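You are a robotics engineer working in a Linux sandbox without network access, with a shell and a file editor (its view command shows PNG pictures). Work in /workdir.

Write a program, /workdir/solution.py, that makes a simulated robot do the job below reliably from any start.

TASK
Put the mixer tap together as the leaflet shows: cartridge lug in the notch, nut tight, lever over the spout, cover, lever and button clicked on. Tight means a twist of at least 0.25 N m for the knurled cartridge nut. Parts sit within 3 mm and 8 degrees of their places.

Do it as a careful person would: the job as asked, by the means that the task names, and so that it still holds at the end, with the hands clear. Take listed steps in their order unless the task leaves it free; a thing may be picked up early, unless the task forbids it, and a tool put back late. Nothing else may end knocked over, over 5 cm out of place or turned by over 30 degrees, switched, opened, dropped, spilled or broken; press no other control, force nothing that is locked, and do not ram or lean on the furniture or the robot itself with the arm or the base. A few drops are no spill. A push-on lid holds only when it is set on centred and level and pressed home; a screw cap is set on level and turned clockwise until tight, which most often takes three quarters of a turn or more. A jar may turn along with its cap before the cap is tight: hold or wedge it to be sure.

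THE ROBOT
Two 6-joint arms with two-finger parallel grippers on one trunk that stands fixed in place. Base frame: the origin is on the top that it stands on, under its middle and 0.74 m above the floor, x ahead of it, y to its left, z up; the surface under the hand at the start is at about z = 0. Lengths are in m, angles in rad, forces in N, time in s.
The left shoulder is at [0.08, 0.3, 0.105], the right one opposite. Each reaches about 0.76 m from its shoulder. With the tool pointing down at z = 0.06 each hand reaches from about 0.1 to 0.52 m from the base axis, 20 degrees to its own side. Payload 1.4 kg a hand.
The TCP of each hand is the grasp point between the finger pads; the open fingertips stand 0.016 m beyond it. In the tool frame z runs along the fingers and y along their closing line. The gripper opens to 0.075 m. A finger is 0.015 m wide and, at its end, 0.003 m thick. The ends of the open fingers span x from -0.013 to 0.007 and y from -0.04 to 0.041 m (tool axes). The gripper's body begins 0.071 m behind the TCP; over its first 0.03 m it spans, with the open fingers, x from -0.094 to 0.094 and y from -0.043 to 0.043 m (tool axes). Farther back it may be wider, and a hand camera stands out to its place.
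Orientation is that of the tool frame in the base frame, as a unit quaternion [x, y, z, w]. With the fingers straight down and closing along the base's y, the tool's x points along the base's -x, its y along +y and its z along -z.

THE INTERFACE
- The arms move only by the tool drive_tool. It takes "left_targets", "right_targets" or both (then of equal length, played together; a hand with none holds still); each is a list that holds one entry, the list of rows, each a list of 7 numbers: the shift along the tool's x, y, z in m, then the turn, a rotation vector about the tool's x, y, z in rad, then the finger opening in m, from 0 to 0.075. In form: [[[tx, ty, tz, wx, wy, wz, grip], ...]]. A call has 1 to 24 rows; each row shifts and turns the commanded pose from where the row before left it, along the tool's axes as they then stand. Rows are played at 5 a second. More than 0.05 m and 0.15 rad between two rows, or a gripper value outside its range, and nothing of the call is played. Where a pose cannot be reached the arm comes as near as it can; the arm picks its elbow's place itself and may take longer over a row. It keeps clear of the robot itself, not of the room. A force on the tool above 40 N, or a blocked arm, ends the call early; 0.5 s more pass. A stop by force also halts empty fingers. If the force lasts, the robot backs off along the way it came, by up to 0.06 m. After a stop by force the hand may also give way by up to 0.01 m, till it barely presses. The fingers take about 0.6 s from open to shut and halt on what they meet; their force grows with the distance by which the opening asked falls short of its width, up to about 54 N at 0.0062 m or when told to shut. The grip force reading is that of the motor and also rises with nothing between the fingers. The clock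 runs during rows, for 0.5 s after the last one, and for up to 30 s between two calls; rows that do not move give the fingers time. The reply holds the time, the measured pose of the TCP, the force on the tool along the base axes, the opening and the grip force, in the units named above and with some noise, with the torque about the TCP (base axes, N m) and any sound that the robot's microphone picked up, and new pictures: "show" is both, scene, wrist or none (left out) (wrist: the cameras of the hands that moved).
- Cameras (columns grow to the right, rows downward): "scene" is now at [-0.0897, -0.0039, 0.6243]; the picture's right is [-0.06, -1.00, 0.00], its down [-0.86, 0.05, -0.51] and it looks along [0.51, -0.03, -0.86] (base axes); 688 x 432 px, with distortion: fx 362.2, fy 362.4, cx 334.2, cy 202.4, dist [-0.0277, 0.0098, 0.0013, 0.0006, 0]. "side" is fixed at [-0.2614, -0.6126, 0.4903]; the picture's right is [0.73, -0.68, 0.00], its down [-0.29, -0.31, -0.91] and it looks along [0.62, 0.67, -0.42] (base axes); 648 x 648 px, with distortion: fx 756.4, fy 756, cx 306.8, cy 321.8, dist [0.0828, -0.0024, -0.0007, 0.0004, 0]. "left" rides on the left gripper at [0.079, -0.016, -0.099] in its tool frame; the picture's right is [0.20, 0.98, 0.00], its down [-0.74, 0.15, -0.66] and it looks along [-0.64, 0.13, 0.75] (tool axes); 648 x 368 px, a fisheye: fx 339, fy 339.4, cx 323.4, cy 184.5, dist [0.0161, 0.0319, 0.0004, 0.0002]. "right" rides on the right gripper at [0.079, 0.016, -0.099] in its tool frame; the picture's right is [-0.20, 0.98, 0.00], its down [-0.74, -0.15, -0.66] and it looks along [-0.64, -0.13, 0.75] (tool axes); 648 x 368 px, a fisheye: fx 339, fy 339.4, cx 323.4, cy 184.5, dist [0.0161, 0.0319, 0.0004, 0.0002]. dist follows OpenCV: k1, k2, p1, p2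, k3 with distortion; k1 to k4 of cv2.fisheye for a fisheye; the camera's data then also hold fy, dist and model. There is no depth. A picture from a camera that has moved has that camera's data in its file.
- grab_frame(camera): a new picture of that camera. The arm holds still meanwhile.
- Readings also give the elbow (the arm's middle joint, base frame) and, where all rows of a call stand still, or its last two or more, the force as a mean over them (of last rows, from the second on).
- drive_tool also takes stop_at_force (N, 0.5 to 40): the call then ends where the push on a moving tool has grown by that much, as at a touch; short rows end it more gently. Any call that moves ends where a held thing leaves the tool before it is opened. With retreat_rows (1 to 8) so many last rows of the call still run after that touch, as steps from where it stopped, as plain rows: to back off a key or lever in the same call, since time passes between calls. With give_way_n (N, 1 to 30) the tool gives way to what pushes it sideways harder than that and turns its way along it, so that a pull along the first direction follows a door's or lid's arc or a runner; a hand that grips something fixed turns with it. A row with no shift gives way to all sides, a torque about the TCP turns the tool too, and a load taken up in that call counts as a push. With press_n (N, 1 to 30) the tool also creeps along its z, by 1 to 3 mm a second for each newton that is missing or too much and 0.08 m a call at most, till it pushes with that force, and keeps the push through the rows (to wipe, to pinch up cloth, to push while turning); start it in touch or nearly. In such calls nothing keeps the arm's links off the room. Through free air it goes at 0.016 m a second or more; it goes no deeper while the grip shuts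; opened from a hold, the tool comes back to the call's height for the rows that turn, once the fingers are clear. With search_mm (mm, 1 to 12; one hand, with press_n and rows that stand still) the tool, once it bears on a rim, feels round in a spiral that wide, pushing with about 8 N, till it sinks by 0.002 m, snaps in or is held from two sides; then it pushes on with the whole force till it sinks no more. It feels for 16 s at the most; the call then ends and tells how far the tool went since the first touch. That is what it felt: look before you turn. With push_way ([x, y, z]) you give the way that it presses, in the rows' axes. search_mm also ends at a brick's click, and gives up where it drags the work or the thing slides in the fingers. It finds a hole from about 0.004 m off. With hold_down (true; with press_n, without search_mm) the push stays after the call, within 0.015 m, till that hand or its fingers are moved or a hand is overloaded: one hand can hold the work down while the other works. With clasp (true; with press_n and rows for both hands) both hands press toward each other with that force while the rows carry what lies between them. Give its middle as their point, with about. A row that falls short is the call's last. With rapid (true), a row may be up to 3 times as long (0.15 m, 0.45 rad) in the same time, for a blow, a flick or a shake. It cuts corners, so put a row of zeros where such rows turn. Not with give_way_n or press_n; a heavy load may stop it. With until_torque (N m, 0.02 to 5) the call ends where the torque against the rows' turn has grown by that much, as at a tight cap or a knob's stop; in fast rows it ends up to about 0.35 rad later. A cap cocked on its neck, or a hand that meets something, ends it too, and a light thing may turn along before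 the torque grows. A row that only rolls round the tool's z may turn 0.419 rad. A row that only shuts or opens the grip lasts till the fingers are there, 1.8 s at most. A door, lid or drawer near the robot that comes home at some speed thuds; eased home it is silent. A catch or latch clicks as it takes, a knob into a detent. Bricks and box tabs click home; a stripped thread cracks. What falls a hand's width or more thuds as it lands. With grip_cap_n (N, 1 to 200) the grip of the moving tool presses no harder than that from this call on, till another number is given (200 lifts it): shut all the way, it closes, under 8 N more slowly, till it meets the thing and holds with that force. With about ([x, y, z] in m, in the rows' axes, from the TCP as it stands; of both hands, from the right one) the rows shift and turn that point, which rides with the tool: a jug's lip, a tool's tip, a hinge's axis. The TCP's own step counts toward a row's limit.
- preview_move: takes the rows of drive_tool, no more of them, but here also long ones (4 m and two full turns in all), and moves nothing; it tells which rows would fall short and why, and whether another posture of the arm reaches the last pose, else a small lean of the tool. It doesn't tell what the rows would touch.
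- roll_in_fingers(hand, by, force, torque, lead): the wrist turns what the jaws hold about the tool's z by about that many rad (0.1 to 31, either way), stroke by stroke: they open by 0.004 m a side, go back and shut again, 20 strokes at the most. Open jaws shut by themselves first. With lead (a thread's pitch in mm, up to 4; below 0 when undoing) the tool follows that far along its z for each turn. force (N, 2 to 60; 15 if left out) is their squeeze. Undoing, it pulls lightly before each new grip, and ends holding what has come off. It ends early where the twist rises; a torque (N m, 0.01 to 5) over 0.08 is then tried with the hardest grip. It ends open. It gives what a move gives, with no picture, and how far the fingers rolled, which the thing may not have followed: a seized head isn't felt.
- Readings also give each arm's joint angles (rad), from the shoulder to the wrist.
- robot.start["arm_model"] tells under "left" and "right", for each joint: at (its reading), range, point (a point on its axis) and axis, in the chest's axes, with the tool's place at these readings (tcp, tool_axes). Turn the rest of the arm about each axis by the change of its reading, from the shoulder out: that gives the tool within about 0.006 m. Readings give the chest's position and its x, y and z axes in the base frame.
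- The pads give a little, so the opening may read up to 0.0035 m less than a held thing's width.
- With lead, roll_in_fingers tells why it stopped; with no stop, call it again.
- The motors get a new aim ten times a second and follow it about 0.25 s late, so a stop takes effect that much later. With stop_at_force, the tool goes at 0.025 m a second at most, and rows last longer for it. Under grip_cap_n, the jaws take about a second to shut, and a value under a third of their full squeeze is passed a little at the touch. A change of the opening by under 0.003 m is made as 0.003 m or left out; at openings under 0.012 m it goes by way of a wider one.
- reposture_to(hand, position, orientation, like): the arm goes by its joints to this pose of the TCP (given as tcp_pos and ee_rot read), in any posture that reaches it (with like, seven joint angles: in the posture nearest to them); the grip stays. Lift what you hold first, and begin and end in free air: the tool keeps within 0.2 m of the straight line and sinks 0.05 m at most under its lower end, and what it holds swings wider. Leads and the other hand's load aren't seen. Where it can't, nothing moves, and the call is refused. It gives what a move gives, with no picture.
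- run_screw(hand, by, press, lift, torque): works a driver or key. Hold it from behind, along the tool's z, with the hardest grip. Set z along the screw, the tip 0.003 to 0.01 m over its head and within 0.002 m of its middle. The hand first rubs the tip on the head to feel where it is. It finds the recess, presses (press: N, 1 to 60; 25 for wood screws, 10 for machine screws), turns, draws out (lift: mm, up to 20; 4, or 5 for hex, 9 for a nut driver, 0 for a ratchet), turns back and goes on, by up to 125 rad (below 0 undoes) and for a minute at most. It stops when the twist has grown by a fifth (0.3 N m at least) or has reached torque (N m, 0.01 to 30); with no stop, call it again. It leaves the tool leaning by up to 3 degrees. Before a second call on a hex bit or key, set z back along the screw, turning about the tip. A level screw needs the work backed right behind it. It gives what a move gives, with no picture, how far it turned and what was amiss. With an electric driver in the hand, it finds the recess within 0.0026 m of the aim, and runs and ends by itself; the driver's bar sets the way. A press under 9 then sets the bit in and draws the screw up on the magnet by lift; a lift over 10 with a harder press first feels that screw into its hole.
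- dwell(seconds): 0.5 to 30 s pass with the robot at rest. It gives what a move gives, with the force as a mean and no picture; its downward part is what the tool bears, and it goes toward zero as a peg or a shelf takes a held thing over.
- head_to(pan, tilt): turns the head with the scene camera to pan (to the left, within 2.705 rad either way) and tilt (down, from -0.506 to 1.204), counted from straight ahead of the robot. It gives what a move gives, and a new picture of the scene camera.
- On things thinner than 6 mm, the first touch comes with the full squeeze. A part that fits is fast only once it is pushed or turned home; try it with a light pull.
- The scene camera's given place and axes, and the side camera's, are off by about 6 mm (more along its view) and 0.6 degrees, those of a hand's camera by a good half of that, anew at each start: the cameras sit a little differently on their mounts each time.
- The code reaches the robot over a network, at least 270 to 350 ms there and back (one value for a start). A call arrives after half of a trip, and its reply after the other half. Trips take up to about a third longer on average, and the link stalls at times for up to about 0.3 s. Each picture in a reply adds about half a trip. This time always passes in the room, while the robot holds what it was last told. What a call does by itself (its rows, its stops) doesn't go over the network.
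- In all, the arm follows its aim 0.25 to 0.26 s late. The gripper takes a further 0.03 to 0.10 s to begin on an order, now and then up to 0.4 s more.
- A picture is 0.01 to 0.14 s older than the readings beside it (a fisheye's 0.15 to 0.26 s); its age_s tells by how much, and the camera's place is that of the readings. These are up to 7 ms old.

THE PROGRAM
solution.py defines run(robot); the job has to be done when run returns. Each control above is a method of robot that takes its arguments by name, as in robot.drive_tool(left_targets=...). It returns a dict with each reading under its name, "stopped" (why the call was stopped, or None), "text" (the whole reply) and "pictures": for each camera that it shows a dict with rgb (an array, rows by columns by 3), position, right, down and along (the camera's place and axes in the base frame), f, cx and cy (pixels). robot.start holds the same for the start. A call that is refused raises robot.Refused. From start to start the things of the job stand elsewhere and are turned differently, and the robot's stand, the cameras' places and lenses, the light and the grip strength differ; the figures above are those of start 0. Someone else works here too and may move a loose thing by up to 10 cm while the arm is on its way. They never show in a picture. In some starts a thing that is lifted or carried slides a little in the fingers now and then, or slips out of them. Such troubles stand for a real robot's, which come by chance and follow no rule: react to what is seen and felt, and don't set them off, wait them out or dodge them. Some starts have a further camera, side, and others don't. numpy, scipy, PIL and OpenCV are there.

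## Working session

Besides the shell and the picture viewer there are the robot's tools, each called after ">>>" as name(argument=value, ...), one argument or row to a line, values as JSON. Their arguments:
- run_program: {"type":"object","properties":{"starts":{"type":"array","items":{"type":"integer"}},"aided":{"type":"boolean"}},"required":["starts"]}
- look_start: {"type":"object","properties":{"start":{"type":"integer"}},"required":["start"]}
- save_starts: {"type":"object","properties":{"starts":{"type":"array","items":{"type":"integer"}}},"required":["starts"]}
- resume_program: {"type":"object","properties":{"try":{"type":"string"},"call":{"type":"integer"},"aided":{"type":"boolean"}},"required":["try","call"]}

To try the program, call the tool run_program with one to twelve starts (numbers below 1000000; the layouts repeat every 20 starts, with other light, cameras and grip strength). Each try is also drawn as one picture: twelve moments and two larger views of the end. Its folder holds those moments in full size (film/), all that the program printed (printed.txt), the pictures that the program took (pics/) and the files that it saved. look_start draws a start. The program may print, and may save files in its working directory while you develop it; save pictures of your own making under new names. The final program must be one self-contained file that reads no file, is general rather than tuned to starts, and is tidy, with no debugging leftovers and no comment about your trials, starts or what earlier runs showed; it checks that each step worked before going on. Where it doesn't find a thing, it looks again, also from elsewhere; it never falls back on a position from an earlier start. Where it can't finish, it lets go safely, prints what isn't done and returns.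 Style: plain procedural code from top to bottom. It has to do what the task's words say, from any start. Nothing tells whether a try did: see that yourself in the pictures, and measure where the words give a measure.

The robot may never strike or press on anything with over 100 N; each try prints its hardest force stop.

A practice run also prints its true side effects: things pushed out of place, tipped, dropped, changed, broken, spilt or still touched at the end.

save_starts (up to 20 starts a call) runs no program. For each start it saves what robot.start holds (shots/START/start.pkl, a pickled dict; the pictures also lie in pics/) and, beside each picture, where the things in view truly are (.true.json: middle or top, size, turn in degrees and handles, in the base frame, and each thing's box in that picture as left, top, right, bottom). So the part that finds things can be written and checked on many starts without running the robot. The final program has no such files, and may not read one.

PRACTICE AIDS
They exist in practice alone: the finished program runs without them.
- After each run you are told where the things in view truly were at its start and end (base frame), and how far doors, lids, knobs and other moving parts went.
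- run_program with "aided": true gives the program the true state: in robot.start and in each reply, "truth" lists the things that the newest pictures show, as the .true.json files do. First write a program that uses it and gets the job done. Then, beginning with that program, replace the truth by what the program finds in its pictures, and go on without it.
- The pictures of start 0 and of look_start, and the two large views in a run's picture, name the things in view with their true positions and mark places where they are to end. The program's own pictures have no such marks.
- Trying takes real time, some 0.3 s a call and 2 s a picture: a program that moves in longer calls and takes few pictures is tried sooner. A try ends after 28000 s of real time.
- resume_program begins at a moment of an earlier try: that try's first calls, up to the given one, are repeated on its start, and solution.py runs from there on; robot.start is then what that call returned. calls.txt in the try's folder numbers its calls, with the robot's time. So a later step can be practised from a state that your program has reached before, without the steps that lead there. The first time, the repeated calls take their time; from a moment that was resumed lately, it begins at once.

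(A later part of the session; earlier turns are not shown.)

>>> run_program(
  starts=[2,0,9,16],
  aided=true,
)

```text
start 2: the program crashed; ended at 507 s after 277 calls; force stops 1, the hardest at 85 N; side effects: mx body is still touched; mx cartridge is still touched; picture: runs/018_start2/film.png
truly, at the start (base frame, m): tap body middle [0.286, -0.004, 0.056], turned -74.0 degrees; seal plate middle [0.235, 0.185, 0.011], turned -90.0 degrees; tap cartridge middle [0.31, 0.253, 0.034], turned -180.0 degrees; waste rod middle [0.41, -0.305, 0.053], turned -90.0 degrees; knurled cartridge nut middle [0.4, 0.19, 0.017], turned -90.0 degrees; dome cover middle [0.395, -0.22, 0.024], turned -90.0 degrees; tap lever middle [0.267, -0.225, 0.021], turned -90.0 degrees; lever button middle [0.26, -0.305, 0.011], turned -90.0 degrees; green lever tray middle [0.32, -0.26, 0.02], turned -90.0 degrees; green cartridge tray middle [0.32, 0.22, 0.006], turned -90.0 degrees; mixer tap leaflet middle [0.572, -0.006, 0.133], turned -90.0 degrees; blue bulb tray middle [0.52, -0.524, -0.184], turned -90.0 degrees
truly, at the end (base frame, m): tap body middle [0.286, -0.004, 0.056], turned -74.0 degrees; seal plate middle [0.309, 0.002, 0.09], turned -11.0 degrees; tap cartridge middle [0.31, 0.002, 0.125], turned -74.0 degrees; waste rod middle [0.41, -0.305, 0.053], turned -90.0 degrees; knurled cartridge nut middle [0.309, 0.002, 0.116], turned 155.0 degrees; dome cover middle [0.309, 0.002, 0.119], turned 28.0 degrees; tap lever middle [0.267, -0.225, 0.021], turned -90.0 degrees; lever button middle [0.26, -0.305, 0.011], turned -90.0 degrees; green cartridge tray middle [0.32, 0.22, 0.006], turned -90.0 degrees; green lever tray middle [0.32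, -0.26, 0.02], turned -90.0 degrees; mixer tap leaflet middle [0.572, -0.006, 0.133], turned -90.0 degrees
n: call 266 sim 494s real 722s cpu 13s pics 35
   push 8 c267 rel [ -0.6   0.9   0.5   0.3  -0.2 104. ] sd [0.36 0.41 0.45 0.16] F [0.6, 0.1, 8.5] w 0.0559
   TRUE cover [  0.5   0.6 101. ] yaw 102.0 tilt 0 [0.101, 0.138] True tap [0.286, -0.004, 0.056] -74.0
   push 14 c269 rel [ -1.    1.7  -0.    0.5  -0.4 104. ] sd [0.41 0.42 0.49 0.16] F [-0.2, 0.1, 14.6] w 0.0559
   TRUE cover [  0.3  -0.4 101. ] yaw 102.0 tilt 0 [0.101, 0.138] True tap [0.286, -0.004, 0.056] -74.0
   ! 271 drive_tool heard: snap
   push 20 c271 rel [ -0.2   3.   -1.7   0.6  -0.8 103.9] sd [0.44 0.45 0.54 0.17] F [1.0, -1.1, 20.5] w 0.0559
   TRUE cover [  0.5   0.6 100. ] yaw 102.0 tilt 0 [0.1, 0.137] True tap [0.286, -0.004, 0.056] -74.0
   push 26 c273 rel [  1.5   4.9  -7.1   0.4  -2.  103.8] sd [0.49 0.53 0.7  0.19] F [1.4, 0.4, 25.3] w 0.0559
   TRUE cover [  0.5   0.6 100. ] yaw 102.0 tilt 0 [0.1, 0.137] True tap [0.286, -0.004, 0.056] -74.0
   push 32 c275 rel [  2.    6.   -7.6   0.5  -2.3 103.9] sd [0.5  0.55 0.71 0.19] F [0.4, 0.8, 32.2] w 0.0559
   TRUE cover [  0.5   0.6 100. ] yaw 102.0 tilt 0 [0.1, 0.137] True tap [0.286, -0.004, 0.056] -74.0
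== cover_pushed: call 276 sim 505s real 761s cpu 14s pics 35
   ! 277 drive_tool stops so far: 1, the hardest at 85 N | stopped in row 2 (right hand): the force on the tool passed its limit at 85 N (the readings are from after the stop); the commanded pose is now the measured one
== last: call 277 sim 507s real 765s cpu 14s pics 35
Traceback (most recent call last):
  File "solution.py", line 1163, in run
    try: main(robot)
         ~~~~^^^^^^^
  File "solution.py", line 1178, in main
    let_go(name,hand); look(hand,name); show('end',name); tru(name); checkpoint('cover')
    ~~~~~~^^^^^^^^^^^
  File "solution.py", line 1002, in let_go
    play(hand, [rest(hand)] * 2, min(FITTING[name][1] * MM + 0.014, 0.075))
    ~~~~^^^^^^^^^^^^^^^^^^^^^^^^^^^^^^^^^^^^^^^^^^^^^^^^^^^^^^^^^^^^^^^^^^^
  File "solution.py", line 739, in play
    raise Trouble(f"the {hand} arm was stopped ({reply['stopped'] or 'out of reach'})")
<run_path>.Trouble: the right arm was stopped (stopped in row 2 (right hand): the force on the tool passed its limit at 85 N (the readings are from after the stop); the commanded pose is now the measured one)

start 0: the program crashed; ended at 519 s after 274 calls; force stops 1, the hardest at 92 N; side effects: mx cartridge is still touched; picture: runs/018_start0/film.png
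truly, at the start (base frame, m): tap body middle [0.25, -0.007, 0.056], turned -28.0 degrees; seal plate middle [0.185, 0.185, 0.011], turned -90.0 degrees; tap cartridge middle [0.26, 0.253, 0.034], turned -180.0 degrees; waste rod middle [0.36, -0.305, 0.053], turned -90.0 degrees; knurled cartridge nut middle [0.35, 0.19, 0.017], turned -90.0 degrees; dome cover middle [0.345, -0.22, 0.024], turned -90.0 degrees; tap lever middle [0.217, -0.225, 0.021], turned -90.0 degrees; lever button middle [0.21, -0.305, 0.011], turned -90.0 degrees; green lever tray middle [0.27, -0.26, 0.02], turned -90.0 degrees; green cartridge tray middle [0.27, 0.22, 0.006], turned -90.0 degrees; mixer tap leaflet middle [0.517, -0.02, 0.133], turned -90.0 degrees
truly, at the end (base frame, m): tap body middle [0.25, -0.007, 0.056], turned -28.0 degrees; seal plate middle [0.262, 0.015, 0.09], turned 10.0 degrees; tap cartridge middle [0.262, 0.016, 0.125], turned -28.0 degrees; waste rod middle [0.36, -0.305, 0.053], turned -90.0 degrees; knurled cartridge nut middle [0.261, 0.014, 0.116], turned -155.0 degrees; dome cover middle [0.261, 0.014, 0.119], turned 59.0 degrees; tap lever middle [0.217, -0.225, 0.021], turned -90.0 degrees; lever button middle [0.21, -0.305, 0.011], turned -90.0 degrees; green cartridge tray middle [0.27, 0.22, 0.006], turned -90.0 degrees; green lever tray middle [0.27, -0.26, 0.02], turned -90.0 degrees; mixer tap leaflet middle [0.517, -0.02, 0.133], turned -90.0 degrees
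25, -0.007, 0.056] -28.0
== cover_on: call 263 sim 506s real 766s cpu 13s pics 35
   push 8 c264 rel [ 0.7 -0.4  0.8 -0.3 -0.1 87.1] sd [0.31 0.36 0.38 0.15] F [0.0, 0.5, 8.2] w 0.0561
   TRUE cover [ -0.8   0.3 101. ] yaw 87.0 tilt 0 [0.101, 0.138] True tap [0.25, -0.007, 0.056] -28.0
   push 14 c266 rel [ 1.3 -0.2 -0.2 -0.5 -0.3 87. ] sd [0.39 0.4  0.44 0.16] F [0.1, 1.3, 13.2] w 0.0561
   TRUE cover [ -0.8   0.3 101. ] yaw 87.0 tilt 0 [0.101, 0.138] True tap [0.25, -0.007, 0.056] -28.0
   push 20 c268 rel [ 1.7 -0.6 -1.2 -0.7 -0.3 87. ] sd [0.4  0.41 0.5  0.16] F [-0.3, 0.8, 18.3] w 0.0561
   TRUE cover [ -0.8   0.3 101. ] yaw 87.0 tilt 0 [0.101, 0.138] True tap [0.25, -0.007, 0.056] -28.0
   ! 270 drive_tool heard: snap
   push 26 c270 rel [ 4.8 -0.7 -6.8 -1.6 -1.2 87. ] sd [0.44 0.5  0.65 0.19] F [-0.4, -0.9, 23.8] w 0.0561
   TRUE cover [  0.6  -0.1 100. ] yaw 87.0 tilt 0 [0.1, 0.137] True tap [0.25, -0.007, 0.056] -28.0
   push 32 c272 rel [ 5.7 -1.1 -9.  -2.  -1.5 87. ] sd [0.47 0.52 0.7  0.2 ] F [-1.3, -1.3, 28.1] w 0.0561
   TRUE cover [  0.6  -0.1 100. ] yaw 87.0 tilt 0 [0.1, 0.137] True tap [0.25, -0.007, 0.056] -28.0
== cover_pushed: call 273 sim 518s real 802s cpu 13s pics 35
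   ! 274 drive_tool stops so far: 1, the hardest at 92 N | stopped in row 2 (right hand): the force on the tool passed its limit at 92 N (the readings are from after the stop); the commanded pose is now the measured one
== last: call 274 sim 519s real 806s cpu 13s pics 35
Traceback (most recent call last):
  File "solution.py", line 1163, in run
    try: main(robot)
         ~~~~^^^^^^^
  File "solution.py", line 1178, in main
    let_go(name,hand); look(hand,name); show('end',name); tru(name); checkpoint('cover')
    ~~~~~~^^^^^^^^^^^
  File "solution.py", line 1002, in let_go
    play(hand, [rest(hand)] * 2, min(FITTING[name][1] * MM + 0.014, 0.075))
    ~~~~^^^^^^^^^^^^^^^^^^^^^^^^^^^^^^^^^^^^^^^^^^^^^^^^^^^^^^^^^^^^^^^^^^^
  File "solution.py", line 739, in play
    raise Trouble(f"the {hand} arm was stopped ({reply['stopped'] or 'out of reach'})")
<run_path>.Trouble: the right arm was stopped (stopped in row 2 (right hand): the force on the tool passed its limit at 92 N (the readings are from after the stop); the commanded pose is now the measured one)

start 9: the program ran to its end; ended at 612 s after 320 calls; force stops 0; side effects: none; picture: runs/018_start9/film.png
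truly, at the start (base frame, m): tap body middle [0.236, -0.025, 0.056], turned -157.0 degrees; seal plate middle [0.185, 0.185, 0.011], turned -90.0 degrees; tap cartridge middle [0.26, 0.253, 0.034], turned -180.0 degrees; waste rod middle [0.36, -0.305, 0.053], turned -90.0 degrees; knurled cartridge nut middle [0.35, 0.19, 0.017], turned -90.0 degrees; dome cover middle [0.345, -0.22, 0.024], turned -90.0 degrees; tap lever middle [0.217, -0.225, 0.021], turned -90.0 degrees; lever button middle [0.21, -0.305, 0.011], turned -90.0 degrees; green lever tray middle [0.27, -0.26, 0.02], turned -90.0 degrees; green cartridge tray middle [0.27, 0.22, 0.006], turned -90.0 degrees; mixer tap leaflet middle [0.517, -0.02, 0.133], turned -90.0 degrees
truly, at the end (base frame, m): tap body middle [0.236, -0.025, 0.056], turned -157.0 degrees; seal plate middle [0.26, 0.183, 0.011], turned -94.0 degrees; tap cartridge middle [0.246, -0.048, 0.123], turned -156.0 degrees; waste rod middle [0.36, -0.305, 0.053], turned -90.0 degrees; knurled cartridge nut middle [0.246, -0.047, 0.115], turned 82.0 degrees; dome cover middle [0.246, -0.047, 0.119], turned 10.0 degrees; tap lever middle [0.217, -0.225, 0.021], turned -90.0 degrees; lever button middle [0.21, -0.305, 0.011], turned -90.0 degrees; green lever tray middle [0.27, -0.26, 0.02], turned -90.0 degrees; mixer tap leaflet middle [0.517, -0.02, 0.133], turned -90.0 degrees; green cartridge tray middle [0.27, 0.22, 0.006], turned -90.0 degrees
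 301 sim 586s real 802s cpu 13s pics 34
   z 0.122 c302 rel [  0.2   0.4  22.4   0.3  -0.3 167.3] sd [0.48 0.49 0.5  0.17] F [0.6, 1.8, 1.0] w 0.0563
   z 0.114 c303 rel [ -0.4   0.   12.    0.5  -0.4 167.3] sd [0.54 0.54 0.56 0.18] F [0.3, 1.7, -0.4] w 0.0563
   z 0.108 c304 rel [ -0.2  -0.4   7.    0.4  -0.4 167.3] sd [0.58 0.57 0.59 0.18] F [0.8, 1.5, 0.4] w 0.0563
   z 0.104 c305 rel [  0.2  -1.3   3.4   0.2  -0.1 167.2] sd [0.6  0.58 0.63 0.19] F [0.6, 1.7, 0.7] w 0.0563
   z 0.1 c306 rel [ -0.4  -0.4   1.1  -0.1   0.2 167.2] sd [0.62 0.6  0.68 0.19] F [0.3, 0.7, 0.5] w 0.0563
  pic 34 c307 right: tap 0.68|left tr 0.84|right t 0.79|cartrid 0.61|lever 0.73|cover 0.68 err [-0.1  0.   0.5] yaw -0 tilt 0.2/0
   TRUE cover [ -0.8  -0.2 101. ] yaw 167.0 tilt 0 [0.101, 0.139] True tap [0.236, -0.025, 0.056] -157.0
== cover_on: call 307 sim 594s real 821s cpu 13s pics 35
   push 8 c308 rel [ -0.6   0.9   0.5   0.1  -0.2 167.3] sd [0.27 0.33 0.3  0.14] F [-0.1, -1.2, 7.0] w 0.0563
   TRUE cover [ -0.8  -0.2 101. ] yaw 167.0 tilt 0 [0.101, 0.138] True tap [0.236, -0.025, 0.056] -157.0
   push 14 c310 rel [ -0.5   1.3  -0.4   0.3  -0.4 167.5] sd [0.3  0.35 0.37 0.15] F [-0.2, -0.4, 11.8] w 0.0563
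   TRUE cover [ -0.8  -0.2 101. ] yaw 167.0 tilt 0 [0.101, 0.138] True tap [0.236, -0.025, 0.056] -157.0
   ! 312 drive_tool heard: snap
   push 20 c312 rel [ -0.3   1.7  -1.8   0.4  -0.8 167.5] sd [0.32 0.37 0.44 0.15] F [-0.3, -0.8, 18.8] w 0.0563
   TRUE cover [  0.1  -0.6 100. ] yaw 167.0 tilt 0 [0.1, 0.137] True tap [0.236, -0.025, 0.056] -157.0
   push 26 c314 rel [ -2.    4.3  -7.4   1.4  -2.1 167.5] sd [0.39 0.42 0.57 0.16] F [0.3, 0.1, 23.4] w 0.0563
   TRUE cover [  0.1  -0.6 100. ] yaw 167.0 tilt 0 [0.1, 0.137] True tap [0.236, -0.025, 0.056] -157.0
   push 32 c316 rel [ -2.4   4.8  -7.7   1.6  -2.3 167.6] sd [0.4  0.43 0.57 0.17] F [-0.7, 1.2, 29.4] w 0.0563
   TRUE cover [  0.1  -0.6 100. ] yaw 167.0 tilt 0 [0.1, 0.137] True tap [0.236, -0.025, 0.056] -157.0
== cover_pushed: call 317 sim 606s real 855s cpu 13s pics 35
  pic 35 c320 right: tap 0.74|left tr 0.85|right t 0.81|cartrid 0.56|nut 0.33|cover 0.29 err [-10.6 -12.5 -16.8] yaw 0 tilt 4.0/0
   end c320 rel [ -7.2  14.2 -17.    3.2  -5.1 167.5] sd [0.42 0.43 0.49 0.16] F [0.2, -0.1, -0.1] w 0.075
   TRUE cover [  0.1  -0.6 100. ] yaw 167.0 tilt 0 [0.1, 0.137] True tap [0.236, -0.025, 0.056] -157.0
== cover: call 320 sim 611s real 862s cpu 14s pics 36
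== last: call 320 sim 611s real 862s cpu 14s pics 36

start 16: the program crashed; ended at 565 s after 291 calls; force stops 1, the hardest at 116 N; side effects: mx body is still touched; picture: runs/018_start16/film.png
truly, at the start (base frame, m): tap body middle [0.26, -0.147, 0.056], turned -80.0 degrees; seal plate middle [0.185, 0.085, 0.011], turned -90.0 degrees; tap cartridge middle [0.26, 0.153, 0.034], turned -180.0 degrees; waste rod middle [0.36, -0.405, 0.053], turned -90.0 degrees; knurled cartridge nut middle [0.35, 0.09, 0.017], turned -90.0 degrees; dome cover middle [0.345, -0.32, 0.024], turned -90.0 degrees; tap lever middle [0.217, -0.325, 0.021], turned -90.0 degrees; lever button middle [0.21, -0.405, 0.011], turned -90.0 degrees; green lever tray middle [0.27, -0.36, 0.02], turned -90.0 degrees; mixer tap leaflet middle [0.517, -0.12, 0.133], turned -90.0 degrees; green cartridge tray middle [0.27, 0.12, 0.006], turned -90.0 degrees
truly, at the end (base frame, m): tap body middle [0.26, -0.147, 0.056], turned -80.0 degrees; seal plate middle [0.283, -0.144, 0.09], turned -21.0 degrees; tap cartridge middle [0.285, -0.143, 0.125], turned -80.0 degrees; waste rod middle [0.36, -0.405, 0.053], turned -90.0 degrees; knurled cartridge nut middle [0.284, -0.143, 0.116], turned -72.0 degrees; dome cover middle [0.284, -0.143, 0.119], turned 49.0 degrees; tap lever middle [0.218, -0.325, 0.021], turned -90.0 degrees; lever button middle [0.21, -0.405, 0.011], turned -90.0 degrees; green lever tray middle [0.27, -0.36, 0.02], turned -90.0 degrees; mixer tap leaflet middle [0.517, -0.12, 0.133], turned -90.0 degrees; green cartridge tray middle [0.27, 0.12, 0.006], turned -90.0 degrees
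: call 280 sim 552s real 807s cpu 13s pics 35
   push 8 c281 rel [  0.3   1.    0.9   0.1  -0.  129. ] sd [0.3  0.38 0.3  0.15] F [0.6, -1.2, 5.2] w 0.0558
   TRUE cover [  1.    0.1 101. ] yaw 129.0 tilt 0 [0.101, 0.139] True tap [0.26, -0.147, 0.056] -80.0
   push 14 c283 rel [  0.6   1.2   0.1   0.   -0.2 129. ] sd [0.31 0.4  0.35 0.15] F [0.1, 0.1, 12.0] w 0.0558
   TRUE cover [  1.    0.1 101. ] yaw 129.0 tilt 0 [0.101, 0.139] True tap [0.26, -0.147, 0.056] -80.0
   push 20 c285 rel [  1.1   1.8  -1.2  -0.1  -0.6 128.9] sd [0.34 0.42 0.41 0.16] F [0.1, -0.2, 16.9] w 0.0558
   TRUE cover [  1.    0.1 101. ] yaw 129.0 tilt 0 [0.101, 0.138] True tap [0.26, -0.147, 0.056] -80.0
   ! 287 drive_tool heard: snap
   push 26 c287 rel [  3.4   2.8  -6.4  -1.   -1.6 128.9] sd [0.36 0.46 0.51 0.18] F [1.9, 0.0, 22.9] w 0.0558
   TRUE cover [  1.    0.1 100. ] yaw 129.0 tilt 0 [0.1, 0.137] True tap [0.26, -0.147, 0.056] -80.0
   push 32 c289 rel [  3.8   3.4  -7.2  -1.1  -1.9 128.9] sd [0.38 0.48 0.53 0.18] F [0.8, -0.5, 27.9] w 0.0558
   TRUE cover [  1.    0.1 100. ] yaw 129.0 tilt 0 [0.1, 0.137] True tap [0.26, -0.147, 0.056] -80.0
== cover_pushed: call 290 sim 563s real 844s cpu 13s pics 35
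   ! 291 drive_tool stops so far: 1, the hardest at 116 N | stopped in row 2 (right hand): the force on the tool passed its limit at 116 N (the readings are from after the stop); the commanded pose is now the measured one
== last: call 291 sim 565s real 848s cpu 13s pics 35
Traceback (most recent call last):
  File "solution.py", line 1163, in run
    try: main(robot)
         ~~~~^^^^^^^
  File "solution.py", line 1178, in main
    let_go(name,hand); look(hand,name); show('end',name); tru(name); checkpoint('cover')
    ~~~~~~^^^^^^^^^^^
  File "solution.py", line 1002, in let_go
    play(hand, [rest(hand)] * 2, min(FITTING[name][1] * MM + 0.014, 0.075))
    ~~~~^^^^^^^^^^^^^^^^^^^^^^^^^^^^^^^^^^^^^^^^^^^^^^^^^^^^^^^^^^^^^^^^^^^
  File "solution.py", line 739, in play
    raise Trouble(f"the {hand} arm was stopped ({reply['stopped'] or 'out of reach'})")
<run_path>.Trouble: the right arm was stopped (stopped in row 2 (right hand): the force on the tool passed its limit at 116 N (the readings are from after the stop); the commanded pose is now the measured one)
```

```bash
cd /workdir/runs; for s in 2 0 9 16; do echo "--- $s"; sed -n '/^nut /,/^== nut/p' 018_start$s/printed.txt | grep -v "^  pic" | cut -c1-190; done
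```

```text
--- 2
nut left 25.0 -100.0 -40.0
   over c109 rel [ 0.3 -0.2 53.6 -0.1 -0.  43.2] sd [0.64 0.55 0.58 0.3 ] F [-0.5, 0.0, -1.3] w 0.0503
   TRUE nut [  1.5   0.3 157. ] yaw 43.0 tilt 0 [0.157, 0.182] True tap [0.286, -0.004, 0.056] -74.0
   low c116 rel [-0.5 -0.4 20.7  0.1 -0.  43.2] sd [0.52 0.47 0.53 0.26] F [-0.8, 0.4, -2.3] w 0.0503
   TRUE nut [  0.3  -0.4 125. ] yaw 43.0 tilt 0 [0.125, 0.15] True tap [0.286, -0.004, 0.056] -74.0
   on c118 rel [ 0.1 -2.7 12.5 -0.   0.1 43.2] sd [0.57 0.57 0.71 0.28] F [-0.9, 0.3, 4.0] w 0.0503
   turned 0.46 yaw -131.6 of 32 -132.6 torque 0.05 z [ 3.55 -1.29  2.82]
   turned 0.91 yaw -131.8 of 32 -132.6 torque 0.05 z [ 0.8  -0.68  0.79]
   ! 145 drive_tool stopped in row 24 (left hand): the torque grew by the amount asked; the commanded pose is now the measured one
   turned 1.33 yaw -118.0 of 32 -132.6 torque -0.06 z [-0.67 -0.46  0.93]
   firm 3 turned -0.2 torque 0.11
   firm 4 turned -0.9 torque 0.10
   firm 5 turned -2.2 torque 0.10
   firm 6 turned -2.9 torque 0.06
   firm 7 turned -4.1 torque 0.10
   firm 8 turned -5.0 torque 0.07
   firm 9 turned -6.0 torque 0.10
   firm 10 turned -6.9 torque 0.07
   firm 11 turned -8.0 torque 0.06
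   firm 12 turned -8.8 torque 0.08
   firm 13 turned -10.3 torque 0.09
   firm 14 turned -10.9 torque 0.06
   turned 1.78 yaw -129.7 of 32 -132.6 torque 0.06 z [ 1.1  -0.47  1.45]
   turned 2.23 yaw -129.4 of 32 -132.6 torque 0.09 z [-1.57 -0.52  0.95]
   turned 2.68 yaw -129.7 of 32 -132.6 torque 0.05 z [-1.17 -0.64  0.58]
   turned 3.13 yaw -130.4 of 32 -132.6 torque 0.06 z [-1.12 -0.69  0.97]
   ! 214 drive_tool stopped in row 8 (left hand): the torque grew by the amount asked; the commanded pose is now the measured one
   turned 3.40 yaw -64.8 of 32 -132.6 torque -0.09 z [-0.23 -1.42  0.66]
   firm 3 turned -0.2 torque 0.16
   firm 4 turned -0.3 torque 0.34
   firm 5 turned -0.7 torque 0.50
   firm 6 turned -1.4 torque 0.50
   firm 7 turned -2.2 torque 0.61
   end c225 rel [ 0.2 -0.3  0.1  0.  -0.2 -0. ] sd [0.33 0.41 0.48 0.49] F [0.3, 0.1, -0.5] w 0.0636
   TRUE nut [  0.5   0.6 104. ] yaw 229.0 tilt 0 [0.104, 0.128] True tap [0.286, -0.004, 0.056] -74.0
== nut: call 225 sim 431s real 623s cpu 11s pics 28
--- 0
nut left 25.0 -110.0 -70.0
   over c103 rel [  0.2  -0.3  53.5  -0.   -0.1 -22.6] sd [0.42 0.44 0.43 0.27] F [0.7, -1.2, -0.7] w 0.0501
   TRUE nut [ -0.8   0.3 157. ] yaw -22.0 tilt 0 [0.157, 0.181] True tap [0.25, -0.007, 0.056] -28.0
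   low c112 rel [ -0.   -0.4  20.3   0.    0.1 -22.4] sd [0.55 0.42 0.39 0.24] F [0.9, 0.7, -0.4] w 0.0501
   TRUE nut [  1.1  -1.  124. ] yaw -22.0 tilt 0 [0.124, 0.148] True tap [0.25, -0.007, 0.056] -28.0
   on c114 rel [ -1.5  -2.3  13.    0.5   0.  -22.4] sd [0.57 0.55 0.63 0.27] F [-1.4, 1.2, 2.6] w 0.05
   ! 122 drive_tool stopped in row 24 (left hand): the torque grew by the amount asked; the commanded pose is now the measured one
   turned 0.41 yaw -111.0 of 35 -143.6 torque -0.08 z [ 0.81 -0.58  3.74]
   firm 3 turned 0.0 torque -0.01
   firm 4 turned -0.1 torque 0.05
   firm 5 turned -0.4 torque 0.05
   firm 6 turned -1.4 torque 0.09
   firm 7 turned -2.4 torque 0.08
   firm 8 turned -3.1 torque 0.08
   firm 9 turned -4.2 torque 0.08
   firm 10 turned -5.6 torque 0.13
   firm 11 turned -6.2 torque 0.07
   firm 12 turned -7.5 torque 0.07
   firm 13 turned -8.4 torque 0.07
   firm 14 turned -9.6 torque 0.11
   turned 0.89 yaw -138.2 of 35 -143.6 torque 0.10 z [-0.63 -0.44 -1.06]
   ! 159 drive_tool stopped in row 3 (left hand): the torque grew by the amount asked; the commanded pose is now the measured one
   turned 0.87 yaw 43.0 of 35 -143.6 torque -0.10 z [-1.33  0.55  0.78]
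   firm 3 turned -0.5 torque 0.08
   firm 4 turned -1.2 torque 0.09
   firm 5 turned -2.2 torque 0.10
   firm 6 turned -3.2 torque 0.09
   firm 7 turned -4.2 torque 0.09
   firm 8 turned -5.2 torque 0.12
   firm 9 turned -6.1 torque 0.14
   firm 10 turned -7.2 torque 0.07
   firm 11 turned -8.1 torque 0.07
   firm 12 turned -8.9 torque 0.08
   firm 13 turned -10.4 torque 0.09
   firm 14 turned -11.2 torque 0.07
   turned 1.36 yaw -140.9 of 35 -143.6 torque 0.08 z [ 1.47 -0.57  0.74]
   turned 1.84 yaw -141.1 of 35 -143.6 torque 0.09 z [ 1.6  -0.56  1.72]
   turned 2.33 yaw -140.6 of 35 -143.6 torque 0.06 z [-0.63 -0.49  0.16]
   turned 2.82 yaw -141.6 of 35 -143.6 torque 0.14 z [ 0.62 -0.82  0.2 ]
   ! 218 drive_tool stopped in row 17 (left hand): the torque grew by the amount asked; the commanded pose is now the measured one
   turned 3.18 yaw -91.4 of 35 -143.6 torque -0.26 z [-0.14 -0.75 -0.16]
   firm 3 turned -0.2 torque 0.01
   firm 4 turned -0.2 torque 0.17
   firm 5 turned -0.3 torque 0.34
   firm 6 turned -0.6 torque 0.52
   firm 7 turned -1.3 torque 0.63
   end c229 rel [-0.2 -0.3  0.1 -0.1 -0.1  0. ] sd [0.31 0.42 0.46 0.5 ] F [-0.9, 1.5, -1.5] w 0.0641
   TRUE nut [  0.6  -0.1 104. ] yaw -127.0 tilt 0 [0.104, 0.128] True tap [0.25, -0.007, 0.056] -28.0
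== nut: call 229 sim 449s real 666s cpu 11s pics 28
--- 9
nut left 25.0 -110.0 -40.0
   over c114 rel [  0.5  -0.3  52.9  -0.3  -0.1 137.4] sd [0.51 0.55 0.46 0.27] F [0.3, -0.1, -1.4] w 0.0501
   TRUE nut [  0.5   0.3 156. ] yaw 137.0 tilt 1 [0.156, 0.181] True tap [0.236, -0.025, 0.056] -157.0
   low c117 rel [  0.1   0.7  20.3   0.    0.1 137.2] sd [0.25 0.35 0.29 0.24] F [0.1, 0.6, -0.5] w 0.0501
   TRUE nut [ -0.4   0.7 123. ] yaw 137.0 tilt 1 [0.123, 0.148] True tap [0.236, -0.025, 0.056] -157.0
   on c119 rel [  1.    0.2   4.2  -0.5  -0.  137.3] sd [0.48 0.52 0.54 0.25] F [-0.5, 0.1, 3.8] w 0.0498
   turned 0.46 yaw -144.6 of 19 -145.7 torque 0.07 z [-0.95 -0.59 -1.53]
   ! 134 drive_tool stopped in row 23 (left hand): the torque grew by the amount asked; the commanded pose is now the measured one
   turned 0.83 yaw -117.3 of 19 -145.7 torque -0.09 z [ 0.82 -1.26  0.36]
   firm 3 turned -0.3 torque 0.04
   firm 4 turned -0.4 torque 0.11
   firm 5 turned -0.9 torque 0.09
   firm 6 turned -2.1 torque 0.08
   firm 7 turned -3.2 torque 0.08
   firm 8 turned -4.2 torque 0.08
   firm 9 turned -5.2 torque 0.10
   firm 10 turned -6.1 torque 0.09
   firm 11 turned -7.3 torque 0.08
   firm 12 turned -8.3 torque 0.10
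   firm 13 turned -9.0 torque 0.05
   firm 14 turned -10.1 torque 0.11
   turned 1.28 yaw -141.7 of 19 -145.7 torque 0.10 z [-1.1  -0.73 -0.21]
   turned 1.73 yaw -141.7 of 19 -145.7 torque 0.06 z [-0.51 -0.51 -1.34]
   turned 2.18 yaw -141.7 of 19 -145.7 torque 0.06 z [ 0.66 -0.51 -0.27]
   turned 2.62 yaw -141.7 of 19 -145.7 torque 0.08 z [ 0.7  -0.48  0.09]
   turned 3.08 yaw -143.0 of 19 -145.7 torque 0.11 z [ 1.58 -0.49  0.69]
   turned 3.53 yaw -143.3 of 19 -145.7 torque 0.22 z [-1.43 -0.82  2.66]
   ! 224 drive_tool stopped in row 7 (left hand): the held thing left the tool; the commanded pose is now the measured one
   turned 3.80 yaw -78.9 of 19 -145.7 torque -0.00 z [-24.38   0.45   2.74]
   firm 3 turned -0.5 torque 0.24
   firm 4 turned -1.2 torque 0.33
   firm 5 turned -2.2 torque 0.30
   firm 6 turned -3.2 torque 0.26
   firm 7 turned -4.0 torque 0.32
   firm 8 turned -4.9 torque 0.38
   firm 9 turned -5.8 torque 0.35
   firm 10 turned -7.0 torque 0.40
   firm 11 turned -7.9 torque 0.43
   firm 12 turned -8.8 torque 0.39
   firm 13 turned -9.7 torque 0.40
   firm 14 turned -10.7 torque 0.41
   ! 250 drive_tool stopped in row 15 (left hand): the torque grew by the amount asked; the commanded pose is now the measured one
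   turned 4.14 yaw -103.6 of 19 -145.7 torque -0.11 z [-5.19 -0.62  3.81]
   firm 3 turned -0.1 torque 0.07
   firm 4 turned -0.2 torque 0.21
   firm 5 turned -0.5 torque 0.28
   firm 6 turned -0.8 torque 0.40
   firm 7 turned -1.4 torque 0.47
   firm 8 turned -2.2 torque 0.47
   firm 9 turned -3.0 torque 0.56
   end c267 rel [ 0.2  0.2 -0.3  0.  -0.1  0. ] sd [0.44 0.29 0.47 0.55] F [-0.7, 2.0, -1.4] w 0.0638
   TRUE nut [  0.1  -0.6 102. ] yaw 239.0 tilt 0 [0.102, 0.127] True tap [0.236, -0.025, 0.056] -157.0
== nut: call 267 sim 529s real 713s cpu 11s pics 28
--- 16
nut right 20.0 10.0 29.999999999999996
   over c110 rel [ 0.1  0.2 53.8  0.1  0.1  9.7] sd [0.4  0.32 0.35 0.32] F [-0.4, 0.7, -1.4] w 0.0503
   TRUE nut [ -0.    0.2 157. ] yaw 10.0 tilt 0 [0.157, 0.181] True tap [0.26, -0.147, 0.056] -80.0
   low c115 rel [-0.3  0.2 21.4 -0.1  0.3  9.6] sd [0.44 0.32 0.42 0.28] F [-0.3, 0.1, -1.3] w 0.0503
   TRUE nut [  0.8  -0.9 124. ] yaw 10.0 tilt 1 [0.124, 0.149] True tap [0.26, -0.147, 0.056] -80.0
   on c117 rel [-0.2  1.1  4.8  0.2 -0.1  9.4] sd [0.58 0.41 0.52 0.29] F [0.1, 1.5, 4.1] w 0.0503
   ! 122 drive_tool stopped in row 4 (right hand): the torque grew by the amount asked; the commanded pose is now the measured one
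   turned 0.01 yaw 130.8 of 135 -66.9 torque -0.07 z [ 1.23  0.9  -0.34]
   firm 3 turned -0.1 torque 0.04
   firm 4 turned -0.2 torque 0.07
   firm 5 turned -0.7 torque 0.09
   firm 6 turned -1.6 torque 0.09
   firm 7 turned -2.5 torque 0.12
   firm 8 turned -3.6 torque 0.12
   firm 9 turned -4.7 torque 0.09
   firm 10 turned -5.7 torque 0.10
   firm 11 turned -6.9 torque 0.11
   firm 12 turned -7.9 torque 0.06
   firm 13 turned -9.0 torque 0.09
   firm 14 turned -10.0 torque 0.14
   turned 0.56 yaw -63.2 of 135 -66.9 torque 0.06 z [-1.66 -0.64  1.25]
   turned 1.11 yaw -63.2 of 135 -66.9 torque 0.08 z [-1.05 -0.43 -0.81]
   turned 1.66 yaw -63.2 of 135 -66.9 torque 0.10 z [-1.57 -0.55  0.7 ]
   ! 179 drive_tool stopped in row 6 (right hand): the torque grew by the amount asked; the commanded pose is now the measured one
   turned 1.70 yaw 119.9 of 135 -66.9 torque -0.07 z [-0.6   0.24 -0.22]
   firm 3 turned -0.2 torque 0.01
   firm 4 turned -0.5 torque 0.10
   firm 5 turned -1.3 torque 0.10
   firm 6 turned -2.6 torque 0.10
   firm 7 turned -3.3 torque 0.09
   firm 8 turned -4.6 torque 0.08
   firm 9 turned -5.6 torque 0.11
   firm 10 turned -6.8 torque 0.09
   firm 11 turned -7.6 torque 0.07
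   firm 12 turned -8.7 torque 0.08
   firm 13 turned -9.5 torque 0.09
   firm 14 turned -10.6 torque 0.05
   turned 2.25 yaw -63.9 of 135 -66.9 torque 0.06 z [-0.52 -0.53  0.94]
   turned 2.81 yaw -64.6 of 135 -66.9 torque 0.11 z [-1.27 -0.5   0.53]
   ! 224 drive_tool stopped in row 17 (right hand): the torque grew by the amount asked; the commanded pose is now the measured one
   turned 3.15 yaw 10.1 of 135 -66.9 torque -0.29 z [ 2.18 -0.71 -1.34]
   firm 3 turned -0.2 torque 0.09
   firm 4 turned -0.2 torque 0.28
   firm 5 turned -0.3 torque 0.40
   firm 6 turned -0.5 torque 0.61
   end c238 rel [ 0.1  0.3  0.3  0.2 -0.   0. ] sd [0.41 0.31 0.48 0.56] F [-0.8, 0.3, 1.5] w 0.0748
   TRUE nut [ -0.    0.2 104. ] yaw 8.0 tilt 0 [0.104, 0.128] True tap [0.26, -0.147, 0.056] -80.0
== nut: call 238 sim 482s real 691s cpu 11s pics 28
```

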